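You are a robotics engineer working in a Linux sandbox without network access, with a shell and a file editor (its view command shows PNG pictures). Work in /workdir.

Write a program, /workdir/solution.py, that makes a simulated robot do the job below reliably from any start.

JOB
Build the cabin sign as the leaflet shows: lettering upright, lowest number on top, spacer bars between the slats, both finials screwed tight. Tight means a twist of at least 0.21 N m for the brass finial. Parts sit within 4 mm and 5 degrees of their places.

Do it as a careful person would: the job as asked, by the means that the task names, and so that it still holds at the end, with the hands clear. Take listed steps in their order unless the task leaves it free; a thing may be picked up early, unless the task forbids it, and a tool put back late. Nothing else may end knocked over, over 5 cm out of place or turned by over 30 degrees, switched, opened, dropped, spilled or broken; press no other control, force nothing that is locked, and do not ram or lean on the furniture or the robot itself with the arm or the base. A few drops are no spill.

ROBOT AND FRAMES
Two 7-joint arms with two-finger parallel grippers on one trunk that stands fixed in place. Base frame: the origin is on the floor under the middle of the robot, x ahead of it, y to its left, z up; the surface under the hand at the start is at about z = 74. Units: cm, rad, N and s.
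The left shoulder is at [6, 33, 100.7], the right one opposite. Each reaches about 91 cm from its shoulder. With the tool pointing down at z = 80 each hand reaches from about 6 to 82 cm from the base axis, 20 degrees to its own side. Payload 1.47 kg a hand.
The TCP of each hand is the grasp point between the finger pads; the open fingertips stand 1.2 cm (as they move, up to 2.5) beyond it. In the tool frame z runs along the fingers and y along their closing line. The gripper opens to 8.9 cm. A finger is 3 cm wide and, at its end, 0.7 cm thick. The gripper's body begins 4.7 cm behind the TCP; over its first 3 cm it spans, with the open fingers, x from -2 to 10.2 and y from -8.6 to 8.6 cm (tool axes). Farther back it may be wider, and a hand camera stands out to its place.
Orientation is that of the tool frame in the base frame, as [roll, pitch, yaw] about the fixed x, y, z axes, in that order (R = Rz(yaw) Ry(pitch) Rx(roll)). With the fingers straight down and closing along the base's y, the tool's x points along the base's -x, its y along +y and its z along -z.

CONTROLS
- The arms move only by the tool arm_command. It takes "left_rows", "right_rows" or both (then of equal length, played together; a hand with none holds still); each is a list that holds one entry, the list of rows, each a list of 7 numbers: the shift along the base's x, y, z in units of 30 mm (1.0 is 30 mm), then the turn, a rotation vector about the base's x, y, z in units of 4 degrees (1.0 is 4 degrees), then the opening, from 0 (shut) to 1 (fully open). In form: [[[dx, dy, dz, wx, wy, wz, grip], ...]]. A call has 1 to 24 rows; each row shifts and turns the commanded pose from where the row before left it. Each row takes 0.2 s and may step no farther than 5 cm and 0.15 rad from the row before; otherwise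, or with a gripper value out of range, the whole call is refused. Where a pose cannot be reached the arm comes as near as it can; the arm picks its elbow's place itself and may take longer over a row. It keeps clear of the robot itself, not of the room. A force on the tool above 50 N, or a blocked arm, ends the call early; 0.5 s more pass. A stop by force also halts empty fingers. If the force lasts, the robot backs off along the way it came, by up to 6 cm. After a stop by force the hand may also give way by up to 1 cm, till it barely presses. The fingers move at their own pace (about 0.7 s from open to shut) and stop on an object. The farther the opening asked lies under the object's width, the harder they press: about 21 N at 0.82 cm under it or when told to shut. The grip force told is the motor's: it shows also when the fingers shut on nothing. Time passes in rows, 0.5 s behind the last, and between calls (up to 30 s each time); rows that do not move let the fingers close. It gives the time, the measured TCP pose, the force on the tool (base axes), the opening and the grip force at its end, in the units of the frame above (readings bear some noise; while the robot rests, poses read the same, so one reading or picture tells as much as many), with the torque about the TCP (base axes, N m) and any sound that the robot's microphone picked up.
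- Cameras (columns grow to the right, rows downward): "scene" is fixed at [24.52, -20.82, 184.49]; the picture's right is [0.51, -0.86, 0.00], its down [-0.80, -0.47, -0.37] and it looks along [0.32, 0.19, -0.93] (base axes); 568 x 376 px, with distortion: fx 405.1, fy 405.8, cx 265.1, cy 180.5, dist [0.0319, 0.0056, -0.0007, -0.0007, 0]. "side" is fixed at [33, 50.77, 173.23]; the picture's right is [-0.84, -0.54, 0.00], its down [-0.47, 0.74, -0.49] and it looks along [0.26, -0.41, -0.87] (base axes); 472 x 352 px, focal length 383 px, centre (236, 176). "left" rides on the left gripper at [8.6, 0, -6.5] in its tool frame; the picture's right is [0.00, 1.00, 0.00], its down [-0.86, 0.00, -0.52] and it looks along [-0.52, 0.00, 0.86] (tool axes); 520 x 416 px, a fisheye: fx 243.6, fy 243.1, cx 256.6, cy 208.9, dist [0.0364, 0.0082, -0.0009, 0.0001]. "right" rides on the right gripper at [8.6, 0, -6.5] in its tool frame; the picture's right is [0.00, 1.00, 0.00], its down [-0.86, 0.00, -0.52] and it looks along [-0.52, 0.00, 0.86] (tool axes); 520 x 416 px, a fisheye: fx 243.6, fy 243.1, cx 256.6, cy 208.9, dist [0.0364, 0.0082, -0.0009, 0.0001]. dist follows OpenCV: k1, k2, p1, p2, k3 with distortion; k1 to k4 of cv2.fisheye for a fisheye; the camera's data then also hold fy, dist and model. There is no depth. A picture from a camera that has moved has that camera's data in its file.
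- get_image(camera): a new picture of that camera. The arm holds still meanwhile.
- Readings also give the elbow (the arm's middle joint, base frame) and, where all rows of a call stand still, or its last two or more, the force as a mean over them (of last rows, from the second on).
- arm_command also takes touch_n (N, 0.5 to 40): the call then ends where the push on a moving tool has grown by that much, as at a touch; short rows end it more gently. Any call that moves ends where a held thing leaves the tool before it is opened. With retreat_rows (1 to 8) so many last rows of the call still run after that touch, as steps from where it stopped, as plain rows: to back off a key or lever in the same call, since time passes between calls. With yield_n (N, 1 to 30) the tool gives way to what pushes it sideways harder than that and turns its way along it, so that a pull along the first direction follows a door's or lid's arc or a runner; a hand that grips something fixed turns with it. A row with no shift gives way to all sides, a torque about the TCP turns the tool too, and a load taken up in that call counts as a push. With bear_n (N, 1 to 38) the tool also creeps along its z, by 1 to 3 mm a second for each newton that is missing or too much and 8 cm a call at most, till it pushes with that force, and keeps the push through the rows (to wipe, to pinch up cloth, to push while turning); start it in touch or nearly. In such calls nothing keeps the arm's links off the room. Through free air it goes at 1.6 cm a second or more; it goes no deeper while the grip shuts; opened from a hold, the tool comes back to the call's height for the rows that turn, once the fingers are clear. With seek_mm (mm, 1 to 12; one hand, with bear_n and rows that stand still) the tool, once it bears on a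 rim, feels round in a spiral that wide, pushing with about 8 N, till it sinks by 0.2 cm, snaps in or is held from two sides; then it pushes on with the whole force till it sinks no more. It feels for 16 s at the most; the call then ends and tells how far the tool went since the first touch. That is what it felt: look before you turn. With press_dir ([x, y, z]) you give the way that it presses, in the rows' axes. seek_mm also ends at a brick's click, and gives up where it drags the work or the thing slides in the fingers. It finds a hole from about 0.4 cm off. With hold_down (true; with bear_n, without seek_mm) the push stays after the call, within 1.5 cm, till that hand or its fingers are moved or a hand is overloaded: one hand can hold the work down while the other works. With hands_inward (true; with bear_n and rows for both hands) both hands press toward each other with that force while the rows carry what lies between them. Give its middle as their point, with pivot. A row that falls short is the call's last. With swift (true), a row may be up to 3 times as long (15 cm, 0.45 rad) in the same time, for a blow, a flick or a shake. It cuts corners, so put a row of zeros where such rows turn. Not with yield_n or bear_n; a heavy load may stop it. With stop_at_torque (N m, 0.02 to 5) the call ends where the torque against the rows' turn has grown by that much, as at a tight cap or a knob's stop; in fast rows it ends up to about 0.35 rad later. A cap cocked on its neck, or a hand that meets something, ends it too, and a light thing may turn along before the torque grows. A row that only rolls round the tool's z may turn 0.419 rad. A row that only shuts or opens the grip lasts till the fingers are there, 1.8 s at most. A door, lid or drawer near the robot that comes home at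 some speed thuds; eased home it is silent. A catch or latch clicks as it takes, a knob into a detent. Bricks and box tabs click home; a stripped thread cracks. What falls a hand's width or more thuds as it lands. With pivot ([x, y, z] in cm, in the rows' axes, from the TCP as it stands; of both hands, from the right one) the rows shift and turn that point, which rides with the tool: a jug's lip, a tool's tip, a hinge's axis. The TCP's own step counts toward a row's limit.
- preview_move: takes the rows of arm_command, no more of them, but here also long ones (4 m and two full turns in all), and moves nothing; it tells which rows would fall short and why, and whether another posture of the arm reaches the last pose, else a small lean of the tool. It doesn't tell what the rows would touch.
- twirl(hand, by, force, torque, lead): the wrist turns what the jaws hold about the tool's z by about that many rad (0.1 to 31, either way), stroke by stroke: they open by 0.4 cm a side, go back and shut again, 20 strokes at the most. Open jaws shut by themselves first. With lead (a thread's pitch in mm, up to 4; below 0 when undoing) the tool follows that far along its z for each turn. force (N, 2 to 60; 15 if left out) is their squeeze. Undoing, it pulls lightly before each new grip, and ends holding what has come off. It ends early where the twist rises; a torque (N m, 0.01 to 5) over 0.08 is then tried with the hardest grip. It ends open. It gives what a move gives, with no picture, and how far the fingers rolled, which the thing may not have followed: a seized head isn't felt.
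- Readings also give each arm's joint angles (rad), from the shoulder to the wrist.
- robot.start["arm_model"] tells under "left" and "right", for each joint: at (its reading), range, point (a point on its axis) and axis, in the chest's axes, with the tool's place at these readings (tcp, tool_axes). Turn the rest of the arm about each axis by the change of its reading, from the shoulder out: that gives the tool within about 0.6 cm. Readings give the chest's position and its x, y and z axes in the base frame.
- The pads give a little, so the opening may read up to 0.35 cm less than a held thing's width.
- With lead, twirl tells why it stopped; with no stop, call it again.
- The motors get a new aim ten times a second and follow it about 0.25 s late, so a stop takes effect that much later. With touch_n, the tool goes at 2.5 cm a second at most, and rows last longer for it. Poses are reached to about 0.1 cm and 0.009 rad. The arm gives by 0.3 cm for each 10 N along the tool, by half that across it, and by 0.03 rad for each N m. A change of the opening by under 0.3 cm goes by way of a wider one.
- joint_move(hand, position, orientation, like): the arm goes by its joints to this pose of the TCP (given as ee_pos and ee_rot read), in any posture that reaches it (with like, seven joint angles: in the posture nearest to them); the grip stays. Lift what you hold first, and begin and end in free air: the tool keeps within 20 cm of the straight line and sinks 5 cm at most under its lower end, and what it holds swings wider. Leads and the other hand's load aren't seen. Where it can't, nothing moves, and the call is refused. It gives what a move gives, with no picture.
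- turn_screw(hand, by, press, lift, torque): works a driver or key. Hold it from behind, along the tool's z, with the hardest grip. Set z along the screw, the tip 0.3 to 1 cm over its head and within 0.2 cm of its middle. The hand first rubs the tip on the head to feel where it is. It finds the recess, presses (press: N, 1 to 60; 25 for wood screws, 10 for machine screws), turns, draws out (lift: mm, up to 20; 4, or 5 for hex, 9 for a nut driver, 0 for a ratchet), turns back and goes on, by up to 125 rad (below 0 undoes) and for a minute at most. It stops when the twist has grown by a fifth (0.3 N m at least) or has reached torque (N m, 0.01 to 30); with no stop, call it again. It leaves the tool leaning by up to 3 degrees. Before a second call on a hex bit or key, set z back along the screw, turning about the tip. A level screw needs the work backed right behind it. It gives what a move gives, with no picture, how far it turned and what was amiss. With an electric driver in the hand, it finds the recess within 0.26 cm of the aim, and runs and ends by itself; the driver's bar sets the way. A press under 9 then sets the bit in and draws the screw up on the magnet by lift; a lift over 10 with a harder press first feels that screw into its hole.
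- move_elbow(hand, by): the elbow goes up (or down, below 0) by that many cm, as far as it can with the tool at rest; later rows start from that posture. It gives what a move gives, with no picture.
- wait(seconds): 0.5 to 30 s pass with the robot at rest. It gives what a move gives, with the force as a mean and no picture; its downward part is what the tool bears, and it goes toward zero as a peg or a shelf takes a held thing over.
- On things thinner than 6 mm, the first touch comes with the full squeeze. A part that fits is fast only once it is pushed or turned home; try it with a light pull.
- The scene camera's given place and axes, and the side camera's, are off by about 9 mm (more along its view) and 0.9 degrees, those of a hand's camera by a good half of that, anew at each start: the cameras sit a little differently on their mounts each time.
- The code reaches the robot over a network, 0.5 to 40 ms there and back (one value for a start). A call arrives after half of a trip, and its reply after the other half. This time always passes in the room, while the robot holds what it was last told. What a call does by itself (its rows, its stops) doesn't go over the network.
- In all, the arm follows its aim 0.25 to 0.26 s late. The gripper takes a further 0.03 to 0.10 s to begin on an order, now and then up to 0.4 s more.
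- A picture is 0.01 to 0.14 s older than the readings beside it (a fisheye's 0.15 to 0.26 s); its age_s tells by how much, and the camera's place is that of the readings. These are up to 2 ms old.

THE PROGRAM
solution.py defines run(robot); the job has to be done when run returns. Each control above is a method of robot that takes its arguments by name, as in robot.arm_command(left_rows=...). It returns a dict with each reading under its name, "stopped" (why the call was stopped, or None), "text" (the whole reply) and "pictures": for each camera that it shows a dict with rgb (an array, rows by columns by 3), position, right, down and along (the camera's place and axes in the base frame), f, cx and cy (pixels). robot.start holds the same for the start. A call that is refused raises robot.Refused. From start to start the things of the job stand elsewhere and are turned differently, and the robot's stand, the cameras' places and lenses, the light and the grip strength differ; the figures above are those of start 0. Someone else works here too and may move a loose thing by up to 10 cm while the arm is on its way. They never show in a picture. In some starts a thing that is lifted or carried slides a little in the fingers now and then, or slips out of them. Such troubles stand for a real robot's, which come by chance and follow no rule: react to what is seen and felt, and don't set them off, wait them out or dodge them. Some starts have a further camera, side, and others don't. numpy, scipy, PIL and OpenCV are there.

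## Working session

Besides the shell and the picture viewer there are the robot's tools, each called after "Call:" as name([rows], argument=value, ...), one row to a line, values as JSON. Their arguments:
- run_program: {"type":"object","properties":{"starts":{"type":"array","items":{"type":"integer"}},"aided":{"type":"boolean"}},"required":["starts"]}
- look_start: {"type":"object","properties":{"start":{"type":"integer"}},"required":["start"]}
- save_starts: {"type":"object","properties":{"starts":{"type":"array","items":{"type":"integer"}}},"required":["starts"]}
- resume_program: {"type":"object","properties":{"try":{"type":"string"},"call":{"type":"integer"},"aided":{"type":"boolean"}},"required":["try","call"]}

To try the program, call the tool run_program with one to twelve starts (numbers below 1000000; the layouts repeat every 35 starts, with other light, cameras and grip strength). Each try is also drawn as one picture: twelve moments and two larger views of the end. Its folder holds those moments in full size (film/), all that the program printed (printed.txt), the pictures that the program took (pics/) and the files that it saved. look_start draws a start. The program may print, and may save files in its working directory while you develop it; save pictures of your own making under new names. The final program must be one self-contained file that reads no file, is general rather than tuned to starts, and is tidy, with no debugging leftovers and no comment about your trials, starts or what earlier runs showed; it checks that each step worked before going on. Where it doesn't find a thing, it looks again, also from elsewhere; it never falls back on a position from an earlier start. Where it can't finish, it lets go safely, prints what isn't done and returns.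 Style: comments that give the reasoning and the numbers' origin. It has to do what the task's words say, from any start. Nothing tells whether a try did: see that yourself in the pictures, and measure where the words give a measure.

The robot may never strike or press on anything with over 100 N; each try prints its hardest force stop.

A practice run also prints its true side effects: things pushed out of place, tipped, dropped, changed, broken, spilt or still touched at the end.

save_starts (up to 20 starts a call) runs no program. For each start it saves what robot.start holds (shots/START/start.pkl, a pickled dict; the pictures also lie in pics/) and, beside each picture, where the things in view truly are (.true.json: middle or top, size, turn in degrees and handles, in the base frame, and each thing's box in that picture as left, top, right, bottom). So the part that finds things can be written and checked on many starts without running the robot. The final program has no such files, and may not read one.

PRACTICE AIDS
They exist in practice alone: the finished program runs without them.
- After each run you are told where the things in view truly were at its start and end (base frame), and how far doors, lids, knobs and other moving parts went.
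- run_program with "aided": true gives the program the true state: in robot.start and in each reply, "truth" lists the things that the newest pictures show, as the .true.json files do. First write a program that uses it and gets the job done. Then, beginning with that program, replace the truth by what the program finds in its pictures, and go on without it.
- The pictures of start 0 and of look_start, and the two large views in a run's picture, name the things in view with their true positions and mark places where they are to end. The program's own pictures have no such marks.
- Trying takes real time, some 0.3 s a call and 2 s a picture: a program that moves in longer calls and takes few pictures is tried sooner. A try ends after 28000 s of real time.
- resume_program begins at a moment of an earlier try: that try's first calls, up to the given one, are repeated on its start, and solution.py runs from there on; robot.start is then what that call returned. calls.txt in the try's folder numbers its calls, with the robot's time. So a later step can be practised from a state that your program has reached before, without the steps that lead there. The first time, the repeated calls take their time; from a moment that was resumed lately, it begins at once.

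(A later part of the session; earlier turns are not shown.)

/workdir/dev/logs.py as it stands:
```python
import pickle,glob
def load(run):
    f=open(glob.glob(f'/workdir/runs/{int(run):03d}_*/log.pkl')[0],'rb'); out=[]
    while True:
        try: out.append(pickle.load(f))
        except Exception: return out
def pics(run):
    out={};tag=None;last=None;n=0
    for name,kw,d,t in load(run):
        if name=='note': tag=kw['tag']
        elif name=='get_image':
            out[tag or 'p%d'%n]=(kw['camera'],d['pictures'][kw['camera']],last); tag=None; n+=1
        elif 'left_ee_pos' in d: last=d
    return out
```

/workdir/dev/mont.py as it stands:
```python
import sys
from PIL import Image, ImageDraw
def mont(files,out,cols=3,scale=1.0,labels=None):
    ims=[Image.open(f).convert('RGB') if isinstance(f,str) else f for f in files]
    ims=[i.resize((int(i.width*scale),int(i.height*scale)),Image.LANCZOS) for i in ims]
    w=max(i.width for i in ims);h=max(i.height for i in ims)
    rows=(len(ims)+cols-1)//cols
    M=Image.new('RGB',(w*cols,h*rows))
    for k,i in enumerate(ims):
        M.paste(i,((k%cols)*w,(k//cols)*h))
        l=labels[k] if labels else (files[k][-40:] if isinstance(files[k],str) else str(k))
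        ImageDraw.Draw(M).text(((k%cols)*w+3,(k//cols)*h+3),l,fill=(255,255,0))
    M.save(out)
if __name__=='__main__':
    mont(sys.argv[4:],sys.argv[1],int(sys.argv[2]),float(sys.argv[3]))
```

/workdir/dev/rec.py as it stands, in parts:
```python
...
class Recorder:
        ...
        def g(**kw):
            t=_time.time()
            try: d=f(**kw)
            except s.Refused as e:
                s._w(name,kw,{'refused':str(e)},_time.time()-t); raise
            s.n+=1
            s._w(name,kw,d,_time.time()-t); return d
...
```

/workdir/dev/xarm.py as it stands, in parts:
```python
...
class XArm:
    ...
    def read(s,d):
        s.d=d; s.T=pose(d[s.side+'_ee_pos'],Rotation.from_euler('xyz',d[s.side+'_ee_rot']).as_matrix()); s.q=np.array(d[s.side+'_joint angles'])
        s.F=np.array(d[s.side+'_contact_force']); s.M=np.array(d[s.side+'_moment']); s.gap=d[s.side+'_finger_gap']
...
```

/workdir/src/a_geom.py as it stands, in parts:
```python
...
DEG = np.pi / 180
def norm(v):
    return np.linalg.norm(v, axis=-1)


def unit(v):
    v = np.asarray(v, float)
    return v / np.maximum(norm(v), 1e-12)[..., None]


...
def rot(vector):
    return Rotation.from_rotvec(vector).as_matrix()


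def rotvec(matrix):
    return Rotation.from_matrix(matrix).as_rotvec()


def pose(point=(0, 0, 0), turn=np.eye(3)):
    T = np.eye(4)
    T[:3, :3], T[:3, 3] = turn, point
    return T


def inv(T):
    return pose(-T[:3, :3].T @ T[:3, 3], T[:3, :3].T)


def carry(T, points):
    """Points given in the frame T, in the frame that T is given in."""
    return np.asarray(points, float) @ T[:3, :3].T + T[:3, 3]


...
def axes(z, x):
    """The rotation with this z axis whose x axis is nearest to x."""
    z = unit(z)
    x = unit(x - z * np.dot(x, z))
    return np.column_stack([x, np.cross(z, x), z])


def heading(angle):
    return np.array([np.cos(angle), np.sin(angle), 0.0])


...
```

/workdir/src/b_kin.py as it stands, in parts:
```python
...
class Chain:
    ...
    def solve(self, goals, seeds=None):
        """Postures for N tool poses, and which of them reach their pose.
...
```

View /workdir/tmp/a.png

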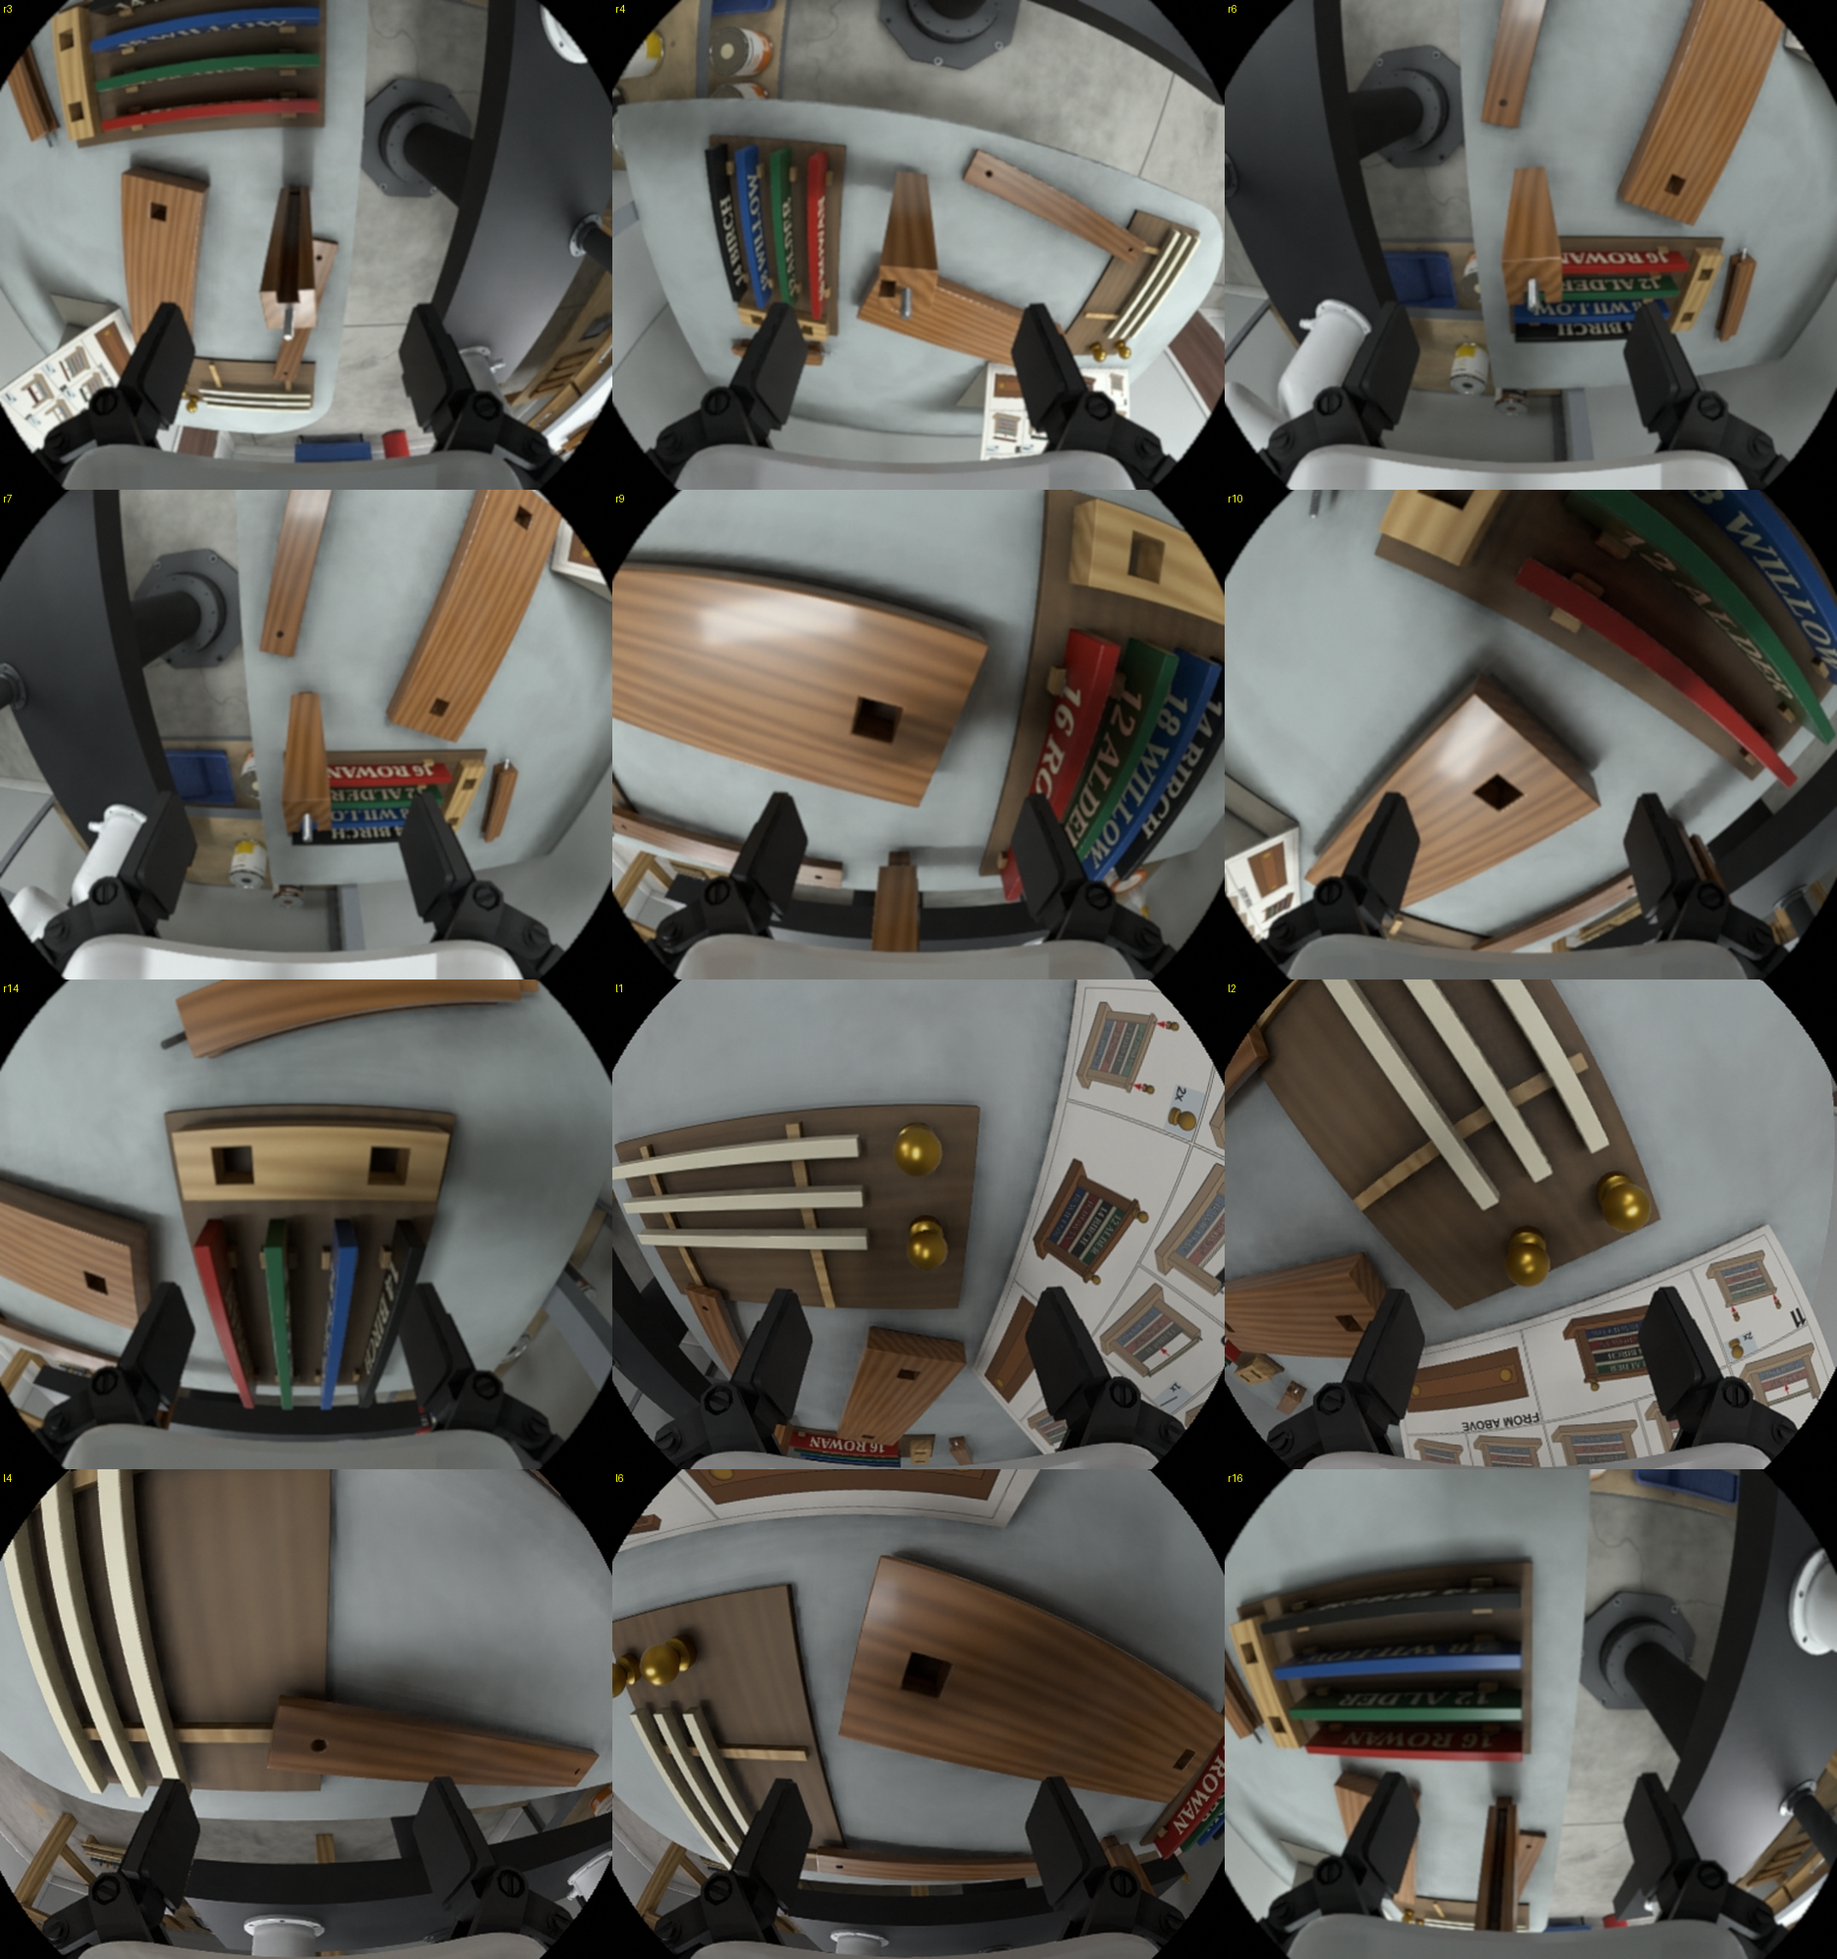

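```bash
cd /workdir; cat > dev/ba.py <<'E'
# feature based check of the camera mounts (dev only)
import sys; sys.path.insert(0,'/workdir/dev')
exec(open('/workdir/src/a_geom.py').read())
from logs import *
from scipy.optimize import least_squares
np.set_printoptions(precision=3,suppress=True,linewidth=200)
def rays(c,uv):
    K=np.array([[c['f'],0,c['cx']],[0,c['fy'],c['cy']],[0,0,1]])
    p=cv2.fisheye.undistortPoints(np.array(uv,float).reshape(-1,1,2),K,np.array(c['dist']))[:,0]
    return unit(np.c_[p,np.ones(len(p))])
def cpose(c): return pose(c['position'],rot(rotvec(np.column_stack([c['right'],c['down'],c['along']]))))
if __name__=='__main__':
    P=pics(sys.argv[1]); sift=cv2.SIFT_create(contrastThreshold=0.02)
    m=np.zeros((416,520),np.uint8); cv2.circle(m,(257,209),262,255,-1); m[250:]=0; m[250:370,185:335]=255
    F={k:sift.detectAndCompute(cv2.cvtColor(c['rgb'],cv2.COLOR_RGB2GRAY),m) for k,(s,c,d) in P.items()}
    obs=[]
    for a,b in itertools.combinations(P,2):
        M=[x for x,y in cv2.BFMatcher().knnMatch(F[a][1],F[b][1],k=2) if x.distance<.7*y.distance]
        if len(M)<8: continue
        ra=rays(P[a][1],np.array([F[a][0][x.queryIdx].pt for x in M])-.25); rb=rays(P[b][1],np.array([F[b][0][x.trainIdx].pt for x in M])-.25)
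        obs.append((P[a][0],cpose(P[a][1]),ra,P[b][0],cpose(P[b][1]),rb))
    def res(x):
        fx={'left':pose(x[:3],rot(x[3:6])),'right':pose(x[6:9],rot(x[9:12]))}; off={'left':np.zeros(3),'right':x[12:15]}
        out=[]
        for sa,A,ra,sb,B,rb in obs:
            A=A@fx[sa];B=B@fx[sb]; t=unit(B[:3,3]+off[sb]-A[:3,3]-off[sa]); u=ra@A[:3,:3].T; v=rb@B[:3,:3].T
            out.append(243*(np.cross(u,v)@t)/np.sqrt(norm(np.cross(t,u))**2+norm(np.cross(t,v))**2))
        return np.concatenate(out+[x[12:15]*.5])
    x=np.zeros(15)
    for fs in(3,1,.4):
        r=least_squares(res,x,loss='cauchy',f_scale=fs); x=r.x
    print(len(r.fun),np.median(abs(r.fun)),x[:3],x[3:6]/DEG,x[6:9],x[9:12]/DEG,x[12:], sum(len(o[2]) for o in obs if o[0]!=o[3]))
    print(np.sqrt(np.diag(np.linalg.inv(r.jac.T@r.jac)))*.3)
    np.save('/workdir/tmp/ba%s.npy'%sys.argv[1],x)
E
time python3 dev/ba.py 4
```

```text
2481 7.649202527056012 [ 0.019  4.262 -6.186] [ 0.123 -0.022  0.59 ] [ 0.295  3.871 -6.373] [-0.263 -0.164  0.294] [-0.587 -0.01   0.338] 351
[0.019 0.89  1.472 0.001 0.001 0.001 0.018 0.848 1.39  0.001 0.001 0.001 0.036 0.053 0.765]
real	0m6.166s
user	0m8.808s
sys	0m0.295s
```

```bash
cd /workdir; cat > tmp/t.py <<'E'
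exec(open('dev/ba.py').read().split("if __name__")[0])
from mont import *
P=pics(4); x=np.load('tmp/ba4.npy')
zt=np.array([0,-.517,.856])
fx={}
for s,v in(('left',x[:6]),('right',x[6:12])):
    t=v[:3]-zt*(v[:3]@zt); print(s,t); fx[s]=pose(t,rot(v[3:]))
def proj(c,s,Pw):
    pc=carry(inv(cpose(c)@fx[s]),Pw.reshape(-1,3)); r=norm(pc[:,:2]); th=np.arctan2(r,pc[:,2]); k=c['dist']
    d=th*(1+k[0]*th**2+k[1]*th**4+k[2]*th**6+k[3]*th**8)/r
    return np.stack([c['f']*pc[:,0]*d+c['cx'],c['fy']*pc[:,1]*d+c['cy']],-1).reshape(*Pw.shape[:-1],2).astype(np.float32)
def ortho(k,o,ex,ey,half=3,n=480):
    s,c,d=P[k]; g=(np.arange(n)-n/2)*2*half/n
    Pw=np.array(o)+g[None,:,None]*ex-g[:,None,None]*ey
    im=cv2.remap(c['rgb'],proj(c,s,Pw),None,cv2.INTER_CUBIC); im=(255*(im/255.)**.7).astype(np.uint8)
    for a in range(-half,half+1):
        for b in range(-half,half+1): cv2.circle(im,(int(n/2+a*n/2/half),int(n/2+b*n/2/half)),1,(0,255,255),-1)
    return Image.fromarray(im)
h=lambda a:heading(a*DEG)
po=np.array([42.5,-4.9,0])
ims=[ortho('r3',po+94.6*Z,h(-86),h(4)),ortho('r4',po+94.6*Z,h(-86),h(4)),ortho('r4',po+94.6*Z,h(-86),Z),ortho('r9',po+76*Z,h(94),Z),
 ortho('r9',[63.4,8.1,77.6]-13*h(73),h(73),h(163)),ortho('l6',[63.4,8.1,77.6]+13*h(73),h(73),h(163)),ortho('l4',[42.3,16.6,76.8]-13*h(-102),h(78),h(168)),ortho('l7',[68.8,38.3,76.9],h(0),Z)]
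mont(ims,'tmp/a.png',4,.9)
E
python3 tmp/t.py
```

```text
left [0.019 0.385 0.233]
right [0.295 0.016 0.01 ]
```

View /workdir/tmp/a.png

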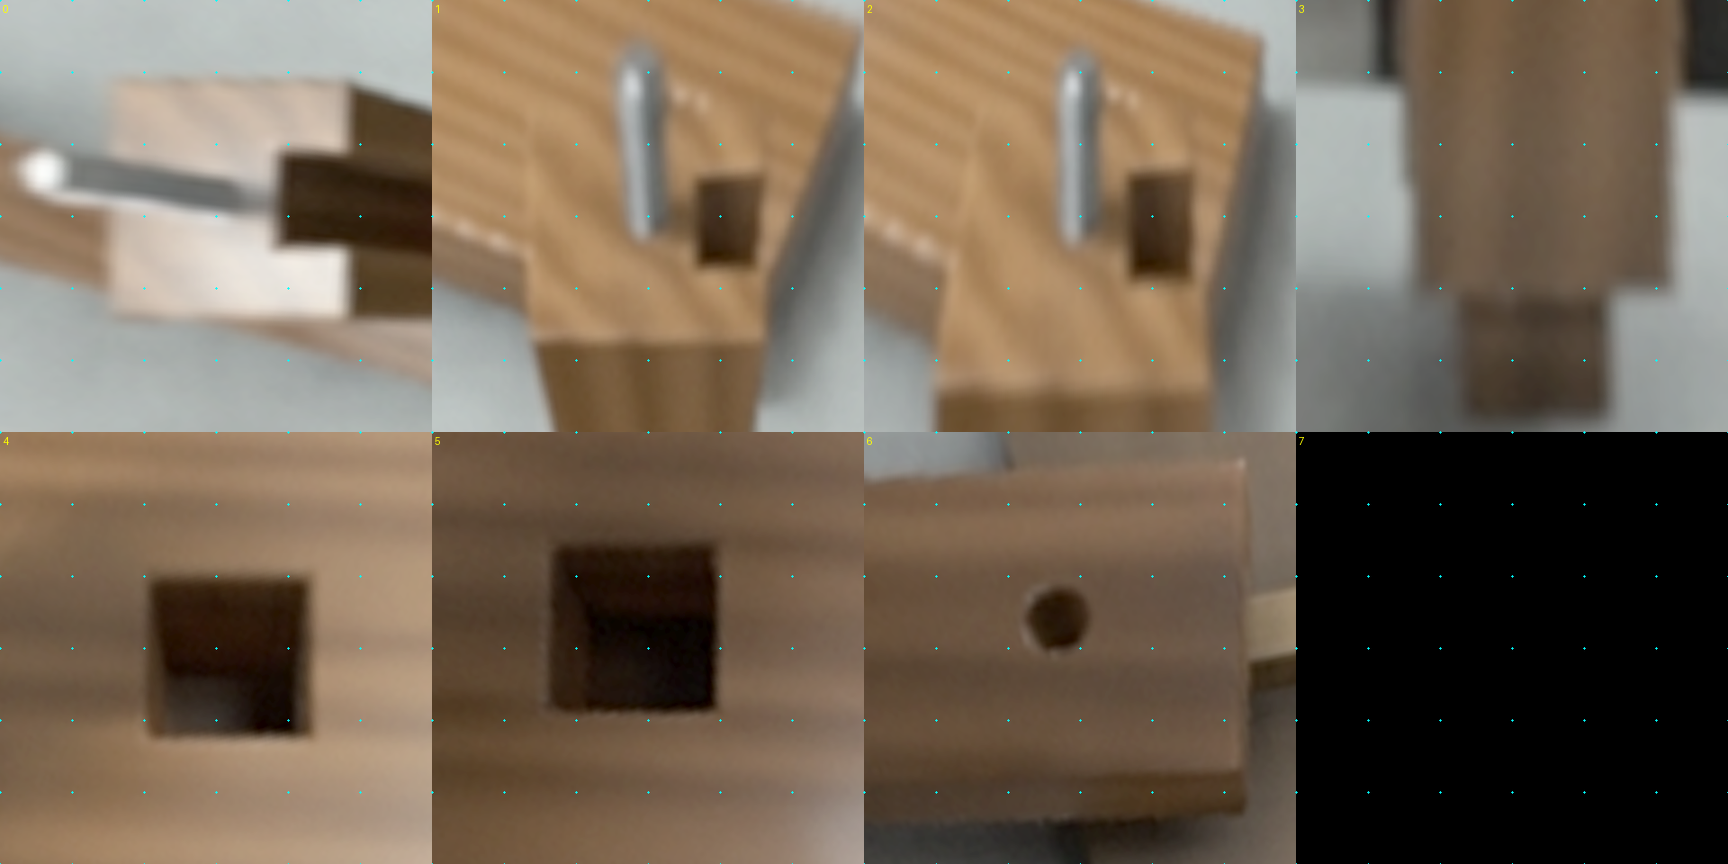

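```bash
cd /workdir; cat > src/c_shapes.py <<'E'

# --------------------------------------------------------------------------------------
# The kit. Outer sizes are the kit's; joints and fittings were measured in close pictures.
# --------------------------------------------------------------------------------------
TABLE_Z = 74.0
PLINTH = np.array([34.0, 11.0, 3.6])
SPAN = 12.8  # from the plinth's middle to each mortise, and so to each of the rail's holes
MORTISE = 2.26
POST_WIDTH, POST_HEIGHT = 3.4, 18.0
TENON_WIDTH, TENON_LENGTH = 2.16, 2.4
STUD_RADIUS, STUD_LENGTH = 0.3, 2.2
GROOVE_WIDTH, GROOVE_DEPTH = 1.34, 1.1
SLAT = np.array([24.3, 1.2, 3.6])
SPACER = np.array([24.3, 1.2, 1.2])
RAIL = np.array([31.0, 4.2, 1.2])
RAIL_HOLE_RADIUS = 0.45
BALL_RADIUS, BALL_HEIGHT, FLANGE_RADIUS = 1.45, 2.75, 1.3
BOARD = np.array([33.0, 19.0, 0.8])
CORNERS = np.array(list(itertools.product((-1, 1), repeat=3)), float)


class Shape:
    """Boxes (for hiding and colliding) and edges (for fitting to pictures) of one thing."""

    def __init__(self, colour):
        self.colour = colour
        self.boxes, self.samples, self.rods, self.balls = [], [], [], []

    def edge(self, a, b, one, other):
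        """A straight edge between the faces with these two outward normals."""
        a, b = np.array(a, float), np.array(b, float)
        count = max(3, int(norm(b - a) / (0.8 if norm(b - a) > 6 else 0.25)))
        for share in np.linspace(0, 1, count + 2)[1:-1]:
            self.samples.append((a + share * (b - a), unit(b - a), one, other))

    def prism(self, outline, bottom, top):
        """The edges of a prism along z. Its outline runs anticlockwise, a hole's clockwise."""
        points = np.array([[x, y, 0.0] for x, y in outline])
        sides = unit(np.cross(np.roll(points, -1, 0) - points, Z))
        for k, (a, b) in enumerate(zip(points, np.roll(points, -1, 0))):
            self.edge(a + top * Z, b + top * Z, sides[k], Z)
            self.edge(a + bottom * Z, b + bottom * Z, sides[k], -Z)
            if np.cross(sides[k - 1], sides[k])[2] > 0.5:
                self.edge(a + bottom * Z, a + top * Z, sides[k - 1], sides[k])

    def block(self, middle, size, colour=None, edges=True):
        middle, half = np.array(middle, float), np.array(size, float) / 2
        self.boxes.append((middle, half, colour or self.colour))
        if edges:
            self.prism(rectangle(middle, half), middle[2] - half[2], middle[2] + half[2])
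        return self

    def ring(self, middle, radius, face, hole):
        for angle in np.arange(16) * np.pi / 8:
            out = heading(angle)
            self.samples.append((middle + radius * out, np.cross(Z, out), face,
                                 -out if hole else out))

    def outline(self, eye):
        """The edge points that face an eye at this place in the shape's frame: their
        places, their edges' directions, the ways out of the solid, and which are silhouette."""
        point, along, one, other = np.array(self.samples).transpose(1, 0, 2)
        sight = unit(eye - point)
        a, b = (one * sight).sum(1), (other * sight).sum(1)
        keep = np.maximum(a, b) > 0.02
        groups = [(point[keep], along[keep], unit(one + other)[keep], (a * b < 0)[keep])]
        for middle, radius in self.rods:
            out = unit(np.cross(Z, eye - middle)) * [[1], [-1]]
            groups.append((middle + radius * out, np.array([Z, Z]), out, [False, False]))
        for middle, radius in self.balls:
            frame = axes(eye - middle, np.array([0.3, 0.5, 0.1]))
            out = np.array([heading(a) for a in np.arange(32) * np.pi / 16]) @ frame.T
            sine = min(radius / norm(eye - middle), 0.9)
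            rim = middle + radius * (np.sqrt(1 - sine ** 2) * out + sine * frame[:, 2])
            groups.append((rim, np.cross(frame[:, 2], out), out, np.ones(32, bool)))
        return [np.concatenate(column) for column in zip(*groups)]


def rectangle(middle, half):
    return [(middle[0] + i * half[0], middle[1] + j * half[1])
            for i, j in ((1, 1), (-1, 1), (-1, -1), (1, -1))]


def plinth_shape():
    shape = Shape("wood").block((0, 0, 0), PLINTH)
    for end in (-SPAN, SPAN):
        hole = rectangle((end, 0), (MORTISE / 2, MORTISE / 2))
        shape.prism(hole[::-1], -PLINTH[2] / 2, PLINTH[2] / 2)
    return shape


def post_shape():
    """Origin in the middle of the body, z towards the stud, x out of the groove."""
    w, h, g = POST_WIDTH / 2, POST_HEIGHT / 2, GROOVE_WIDTH / 2
    shape = Shape("wood").block((0, 0, 0), (2 * w, 2 * w, 2 * h), edges=False)
    floor = w - GROOVE_DEPTH
    shape.prism(rectangle((0, 0), (w, w)) + [(w, -g), (floor, -g), (floor, g), (w, g)], -h, h)
    shape.block((0, 0, -h - TENON_LENGTH / 2), (TENON_WIDTH, TENON_WIDTH, TENON_LENGTH))
    shape.block((0, 0, h + STUD_LENGTH / 2), (0.42, 0.42, STUD_LENGTH), "steel", edges=False)
    shape.rods = [((h + z) * Z, STUD_RADIUS) for z in np.linspace(0.3, STUD_LENGTH - 0.3, 6)]
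    return shape


def rail_shape():
    shape = Shape("wood").block((0, 0, 0), RAIL)
    for end, side in itertools.product((-SPAN, SPAN), (-1, 1)):
        shape.ring(end * X + side * RAIL[2] / 2 * Z, RAIL_HOLE_RADIUS, side * Z, hole=True)
    return shape


def finial_shape():
    """Origin in the middle of the ball, the threaded foot towards -z."""
    shape = Shape("brass").block((0, 0, 0), (1.65, 1.65, 1.65), edges=False)
    shape.block((0, 0, 0.5 - BALL_HEIGHT), (1.7, 1.7, 1.0), edges=False)
    shape.balls = [(np.zeros(3), BALL_RADIUS)]
    shape.ring(-BALL_HEIGHT * Z, FLANGE_RADIUS, -Z, hole=False)
    return shape


def slat_board_shape():
    """x towards the block with the two sockets, which is the end far from the robot."""
    shape = Shape("board").block((0, 0, 0), BOARD)
    shape.block((13.2, 0, 1.5), (4.6, 17.0, 2.2), "pine")
    return shape


def spacer_board_shape():
    shape = Shape("board").block((0, 0, 0), BOARD)
    for x in (-11.0, 4.2):
        shape.block((x, 0.5, 0.8), (0.9, 17.0, 0.8), "pine")
    return shape


SHAPES = {"plinth": plinth_shape(), "post": post_shape(), "rail": rail_shape(),
          "finial": finial_shape(), "spacer": Shape("cream").block((0, 0, 0), SPACER),
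          "slat board": slat_board_shape(), "spacer board": spacer_board_shape(),
          **{colour: Shape(colour).block((0, 0, 0), SLAT)
             for colour in ("red", "green", "blue", "black")}}


class Boxes:
    """Boxes in the base frame, each a pose and its half sizes."""

    def __init__(self, boxes):
        poses = np.reshape([T for T, _ in boxes], (-1, 4, 4))
        self.half = np.reshape([half for _, half in boxes], (-1, 1, 3))
        self.turn = poses[:, :3, :3]
        self.middle = poses[:, None, :3, 3]

    def distance(self, points):
        """Signed distance from each point to the nearest box."""
        beyond = np.abs((points - self.middle) @ self.turn) - self.half
        outside = np.maximum(beyond, 0)
        distance = np.sqrt(np.einsum("bpk,bpk->bp", outside, outside))
        inside = np.maximum(np.maximum(beyond[..., 0], beyond[..., 1]), beyond[..., 2])
        return (distance + np.minimum(inside, 0)).min(0, initial=99.0)

    def hide(self, eye, points):
        """Which points have a box between them and the eye (slab test)."""
        start = (points - self.middle) @ self.turn
        way = (eye - self.middle) @ self.turn - start
        way = 1 / np.where(np.abs(way) < 1e-9, 1e-9, way)
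        mid, spread = -start * way, self.half * np.abs(way)
        enter, leave = (mid - spread).max(2), (mid + spread).min(2)
        return ((enter < leave) & (leave > 0) & (enter < 1)).any(0)

E
cat > dev/fit0.py <<'E'
import sys; sys.path.insert(0,'/workdir/dev')
for f in('a_geom','b_kin','c_shapes'): exec(open(f'/workdir/src/{f}.py').read())
from logs import *; from mont import *
np.set_printoptions(precision=3,suppress=True,linewidth=200)
FIX={}
class V:
    def __init__(s,name,c):
        s.name=name; s.c=c; s.given=pose(c['position'],rot(rotvec(np.column_stack([c['right'],c['down'],c['along']]))))
        s.im=cv2.GaussianBlur(c['rgb'].astype(np.float32),(0,0),.6)
        m=np.zeros((416,520),np.uint8); cv2.circle(m,(257,209),262,1,-1); m[250:]=0; m[250:370,185:335]=1; m[:3]=0;m[:,:3]=0;m[:,-3:]=0; s.mask=m
    @property
    def T(s): return s.given@FIX[s.name]
    def pix(s,pc):
        c=s.c; r=np.maximum(norm(pc[...,:2]),1e-9); th=np.arctan2(r,pc[...,2]); k=c['dist']
        d=th*(1+k[0]*th**2+k[1]*th**4+k[2]*th**6+k[3]*th**8)/r
        return np.stack([c['f']*pc[...,0]*d+c['cx']-OFF,c['fy']*pc[...,1]*d+c['cy']-OFF],-1)
    def proj(s,P): return s.pix(carry(inv(s.T),P))
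OFF=0.5
def samp(im,uv): return cv2.remap(im,uv.astype(np.float32),None,cv2.INTER_LINEAR)
def measure(v,kind,T,occ,R):
    eye=v.T[:3,3]; p,t,o,sil=SHAPES[kind].outline(carry(inv(T),eye)); P=carry(T,p)
    uv=v.proj(P); ok=samp(v.mask,uv[None])[0]>0
    ok&=~occ.hide(eye,carry(T,p+.05*o))
    tt=(v.proj(carry(T,p+.01*t))-uv)*100; ok&=norm(tt)>2
    if ok.sum()<3: return None
    p,t,o,sil,uv,tt=[a[ok] for a in(p,t,o,sil,uv,unit(tt))]; n=tt[:,::-1]*[1,-1]
    s=np.arange(-R-1,R+1.01,.5)
    pr=sum(samp(v.im,uv[:,None]+s[None,:,None]*n[:,None]+k*tt[:,None]) for k in(-1,0,1))/3
    g=norm(pr[:,2:]-pr[:,:-2]); s=s[1:-1]; g=ndimage.gaussian_filter1d(g,.8,axis=1)
    pk=(g[:,1:-1]>g[:,2:])&(g[:,1:-1]>=g[:,:-2]); sc=np.where(pk,g[:,1:-1],0)*np.exp(-.5*(s[1:-1]/R*1.5)**2)
    i=sc.argmax(1)+1; r=np.arange(len(i)); a,b,c=g[r,i-1],g[r,i],g[r,i+1]
    d=s[i]+.5*.5*(a-c)/np.minimum(a-2*b+c,-1e-6); w=np.clip((b-2)/10,0,1)*(sc.max(1)>0)*np.where(sil,1,.5)
    d=np.where(w>0,d,0)
    return p,t,o,n,uv+d[:,None]*n,w
def fit(views,things,Rs,cams=True):
    names=sorted(FIX); N=6*(len(things)+len(names))
    for R in Rs:
        occ=Boxes([(T@pose(m),h) for k,T in things for m,h,_ in SHAPES[k].boxes])
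        M=[(v,i,measure(v,k,T,occ,R)) for v in views for i,(k,T) in enumerate(things)]
        for it in range(3):
            H=np.diag(np.tile([1,1,1,100,100,100.],N//6)); b=np.zeros(N); out=[]
            for v,i,m in M:
                if m is None: continue
                p,t,o,n,uv,w=m; T=things[i][1]; C=v.T; pc=carry(inv(C)@T,p); u=v.pix(pc)
                G=np.stack([((v.pix(pc+1e-3*e)-u)*n).sum(1)*1e3 for e in np.eye(3)],1); r=((uv-u)*n).sum(1)
                Gp=G@(C[:3,:3].T@T[:3,:3]); J=np.hstack([Gp,np.cross(p,Gp),-G*cams,-np.cross(pc,G)*cams])
                ww=w/(1+(r/(R/4))**2); j=len(things)+names.index(v.name); ix=np.r_[6*i:6*i+6,6*j:6*j+6]
                H[np.ix_(ix,ix)]+=J.T@(J*ww[:,None]); b[ix]+=J.T@(ww*r); out.append((v,i,p,t,o,Gp,r,w))
            x=np.linalg.solve(H,b).reshape(-1,6)
            for i in range(len(things)): things[i][1]=things[i][1]@pose(x[i,:3],rot(x[i,3:]))
            for j,nm in enumerate(names): FIX[nm]=FIX[nm]@pose(x[len(things)+j,:3],rot(x[len(things)+j,3:]))
    r=np.concatenate([o[6] for o in out]);w=np.concatenate([o[7] for o in out]); print('med',np.median(abs(r[w>.4])),(w>.4).sum())
    return out
def report(out,things,i):
    p,t,o,G,r,w=[np.concatenate([x[k] for x in out if x[1]==i]) for k in range(2,8)]
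    base=p-t*(p*t).sum(1)[:,None]; key=np.round(np.hstack([base,abs(t)]),2)+0
    for k in np.unique(key,axis=0):
        m=(key==k).all(1)
        if w[m].sum()<10 or k[3:].max()<.99: continue
        x=np.zeros(3)
        for _ in range(5):
            ww=w[m]/(1+((r[m]-G[m]@x)/.5)**2); H=G[m].T@(G[m]*ww[:,None]); x=np.linalg.solve(H+np.eye(3)*np.trace(H)*.01,G[m].T@(ww*r[m]))
        print('  ',things[i][0],k[:3],'xyz'[k[3:].argmax()],np.round(x,2),int(w[m].sum()))
E
cat > tmp/t.py <<'E'
exec(open('dev/fit0.py').read())
P=pics(4); x=np.load('tmp/ba4.npy'); zt=np.array([0,-.517,.856])
for s,v in(('left',x[:6]),('right',x[6:12])): FIX[s]=pose(v[:3]-zt*(v[:3]@zt),rot(v[3:]))
views=[V(s,c) for s,c,d in P.values()]
yp=lambda p,y:pose(p,rot(Z*y*DEG))
things=[['plinth',yp([63.4,8.1,75.8],73)],['post',yp([42.5,-4.9,85.4],-86)],['rail',yp([42.3,16.6,75.5],-102)@pose(turn=rot(Y*3*DEG))],['slat board',yp([55.8,-22.7,74.4],0)],['spacer board',yp([55.8,38.3,74.4],0)],['finial',yp([68.1,45.4,77.55],0)],['finial',yp([68.8,38.3,77.55],0)]]
things+=[[k,yp([52.3,y,76.6],0)] for k,y in(('black',-29.6),('blue',-25),('green',-20.4),('red',-15.8))]+[['spacer',yp([52.3,y,76.2],0)] for y in(45.5,41.9,38.3)]
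out=fit(views,things,[6,4,3,2,2,2,2])
for k,T in things: print(k,T[:3,3],Rotation.from_matrix(T[:3,:3]).as_euler('xyz',degrees=True))
for k,T in FIX.items(): print(k,T[:3,3],rotvec(T[:3,:3])/DEG)
pickle.dump((FIX,things),open('tmp/fit4.pkl','wb'))
out=fit(views,things,[3])
for i in (0,1,3,4): report(out,things,i)
E
time python3 tmp/t.py
```

```text
med 0.5054469394865015 19375
plinth [63.502  8.174 76.546] [-0.42  -0.095 72.998]
post [42.669 -4.869 86.206] [ -0.058  -0.08  -85.358]
rail [42.367 16.651 76.267] [   1.455    3.263 -101.899]
slat board [ 56.026 -22.632  75.182] [0.095 0.113 0.095]
spacer board [55.717 38.301 75.139] [-0.546 -0.097 -0.004]
finial [68.241 45.354 78.147] [-0.13  -0.976 -0.148]
finial [68.876 38.228 78.337] [-0.134 -0.469  0.708]
black [ 52.495 -29.548  77.242] [-1.487  0.25   0.136]
blue [ 52.497 -24.918  77.401] [-0.397 -0.148  0.256]
green [ 52.463 -20.335  77.369] [-0.529 -0.111  0.167]
red [ 52.427 -15.717  77.326] [0.331 0.011 0.122]
spacer [52.297 45.534 76.953] [ 2.086  0.161 -0.061]
spacer [52.273 41.948 76.998] [ 3.992 -0.085 -0.041]
spacer [52.283 38.303 77.009] [ 0.437  0.001 -0.07 ]
left [-0.114  0.372 -0.142] [-0.245  0.258  0.089]
right [ 0.29   0.411 -0.694] [-0.289 -0.199 -0.108]
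med 0.5609618449282264 20541
   plinth [-17.   -5.5   0. ] z [ 0.05  0.06 -0.  ] 97
   plinth [-17.    0.   -1.8] y [-0.16 -0.    0.04] 62
   plinth [-17.    0.    1.8] y [0.07 0.   0.05] 156
   plinth [-17.    5.5   0. ] z [ 0.06 -0.07 -0.  ] 163
   plinth [-13.93   0.     1.8 ] y [-0.12 -0.    0.02] 109
   plinth [-11.67   0.     1.8 ] y [-0.14  0.    0.04] 100
   plinth [ 0.  -5.5 -1.8] x [ 0.    0.14 -0.06] 159
   plinth [ 0.  -5.5  1.8] x [ 0.    0.05 -0.02] 378
   plinth [ 0.   -1.13  1.8 ] x [0.   0.01 0.04] 170
   plinth [0.   1.13 1.8 ] x [ 0.   -0.    0.05] 176
   plinth [ 0.   5.5 -1.8] x [ 0.   -0.17  0.15] 334
   plinth [0.  5.5 1.8] x [ 0.   -0.02 -0.01] 485
   plinth [11.67  0.    1.8 ] y [ 0.09 -0.    0.1 ] 67
   plinth [13.93  0.    1.8 ] y [ 0.06 -0.    0.02] 58
   plinth [17.  -5.5  0. ] z [-0.06 -0.02 -0.  ] 67
   plinth [17.   0.  -1.8] y [-0.25  0.   -0.16] 44
   plinth [17.   0.   1.8] y [-0.14  0.   -0.03] 71
   plinth [17.   5.5  0. ] z [-0.04 -0.04 -0.  ] 56
   post [-1.7 -1.7  0. ] z [ 0.01  0.02 -0.  ] 123
   post [-1.7  0.  -9. ] y [ 0.01  0.   -0.08] 75
   post [-1.7  0.   9. ] y [-0.03 -0.   -0.02] 85
   post [-1.7  1.7  0. ] z [ 0.05 -0.03  0.  ] 157
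   post [-1.08 -1.08  0.  ] z [ 0.12  0.05 -0.  ] 28
   post [ -1.08   0.   -11.4 ] y [ 0.   -0.    0.18] 46
   post [-1.08  1.08  0.  ] z [ 0.07 -0.09  0.  ] 40
   post [ 0.  -1.7 -9. ] x [ 0.    0.16 -0.4 ] 34
   post [ 0.  -1.7  9. ] x [-0.    0.   -0.03] 90
   post [  0.    -1.08 -11.4 ] x [ 0.    0.21 -0.26] 16
   post [ 0.   -0.67  9.  ] x [ 0.   -0.02 -0.02] 23
   post [0.   0.67 9.  ] x [ 0.   -0.05  0.01] 30
   post [  0.     1.08 -11.4 ] x [-0.   -0.09  0.06] 77
   post [ 0.   1.7 -9. ] x [ 0.   -0.14 -0.24] 130
   post [0.  1.7 9. ] x [0.   0.   0.05] 91
   post [0.6 0.  9. ] y [ 0.06  0.   -0.02] 25
   post [ 1.08 -1.08  0.  ] z [-0.12  0.11 -0.  ] 32
   post [  1.08   0.   -11.4 ] y [-0.12  0.    0.04] 65
   post [1.08 1.08 0.  ] z [-0.1  -0.09 -0.  ] 51
   post [ 1.7 -1.7  0. ] z [-0.05  0.06  0.  ] 139
   post [ 1.7  -0.67  0.  ] z [0.03 0.05 0.  ] 103
   post [ 1.7  0.  -9. ] y [-0.06 -0.   -0.17] 59
   post [1.7 0.  9. ] y [-0.03  0.   -0.01] 48
   post [1.7  0.67 0.  ] z [ 0.09 -0.01  0.  ] 113
   post [1.7 1.7 0. ] z [-0.03 -0.03 -0.  ] 172
   slat board [-16.5   0.   -0.4] y [ 0.04 -0.   -0.16] 46
   slat board [-16.5   0.    0.4] y [-0.03 -0.   -0.02] 211
   slat board [-16.5   9.5   0. ] z [0.1  0.06 0.  ] 19
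   slat board [ 0.  -9.5 -0.4] x [ 0.   -0.06 -0.02] 54
   slat board [ 0.  -9.5  0.4] x [ 0.   -0.03 -0.02] 195
   slat board [ 0.  -8.5  2.6] x [ 0.   -0.11 -0.3 ] 94
   slat board [0.  8.5 2.6] x [-0.   -0.17 -0.19] 118
   slat board [ 0.   9.5 -0.4] x [-0.    0.02  0.09] 341
   slat board [0.  9.5 0.4] x [ 0.    0.03 -0.14] 369
   slat board [10.9 -8.5  0. ] z [ 0.21 -0.18 -0.  ] 10
   slat board [10.9  0.   2.6] y [0.17 0.   0.04] 147
   slat board [10.9  8.5  0. ] z [-0.11  0.1   0.  ] 32
   slat board [15.5 -8.5  0. ] z [-0.19 -0.05 -0.  ] 14
   slat board [15.5  0.   2.6] y [ 0.01 -0.    0.07] 188
   slat board [15.5  8.5  0. ] z [-0.11  0.04  0.  ] 28
   slat board [16.5  0.  -0.4] y [-0.09 -0.    0.01] 23
   slat board [16.5  0.   0.4] y [-0.01 -0.   -0.11] 94
   slat board [16.5  9.5  0. ] z [-0.13 -0.02 -0.  ] 21
   spacer board [-16.5  -9.5   0. ] z [ 0.28 -0.01 -0.  ] 24
   spacer board [-16.5   0.   -0.4] y [-0.02 -0.   -0.  ] 23
   spacer board [-16.5   0.    0.4] y [ 0.02 -0.   -0.02] 187
   spacer board [-11.45   0.     1.2 ] y [0.   0.   0.04] 90
   spacer board [-10.55   0.     1.2 ] y [0.07 0.   0.04] 56
   spacer board [ 0.  -9.5 -0.4] x [ 0.   -0.11  0.14] 243
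   spacer board [ 0.  -9.5  0.4] x [ 0.   -0.01 -0.01] 306
   spacer board [0.  9.  1.2] x [ 0.   -0.05  0.68] 14
   spacer board [ 0.   9.5 -0.4] x [-0.    0.01 -0.  ] 41
   spacer board [0.  9.5 0.4] x [ 0.    0.04 -0.13] 133
   spacer board [ 3.75 -8.    0.  ] z [-0.1   0.03 -0.  ] 12
   spacer board [3.75 0.   1.2 ] y [-0.13  0.   -0.  ] 82
   spacer board [ 4.65 -8.    0.  ] z [-0.04 -0.02 -0.  ] 16
   spacer board [4.65 0.   1.2 ] y [-0.05 -0.   -0.01] 84
   spacer board [16.5  0.  -0.4] y [ 0.01  0.   -0.  ] 21
   spacer board [16.5  0.   0.4] y [ 0.17 -0.   -0.06] 105
real	0m5.636s
user	0m5.578s
sys	0m0.165s
```

```bash
cd /workdir; cat > tmp/t2.py <<'E'
exec(open('dev/fit0.py').read())
P=pics(4); F,things=pickle.load(open('tmp/fit4.pkl','rb')); FIX.update(F)
views=[V(s,c) for s,c,d in P.values()]
out=fit(views,things,[3])
ims=[]
for k in ['r0','r12','l0','l6']:
    v=views[list(P).index(k)]; im=cv2.resize(v.c['rgb'],None,fx=1.8,fy=1.8,interpolation=cv2.INTER_CUBIC)
    for vv,i,p,t,o,G,r,w in out:
        if vv is v:
            uv=(v.proj(carry(things[i][1],p))+.5)*1.8-.5; sg=np.sign((G*o).sum(1))
            for a,b,c in zip(uv,r*sg,w):
                if c>.3: cv2.circle(im,tuple(np.round(a).astype(int)),1,(0,255,0) if abs(b)<.4 else (255,0,0) if b>0 else (0,120,255),-1)
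    ims.append(Image.fromarray(im))
mont(ims,'tmp/a.png',2,1)
E
python3 tmp/t2.py
```

```text
med 0.5609618449282264 20541
```

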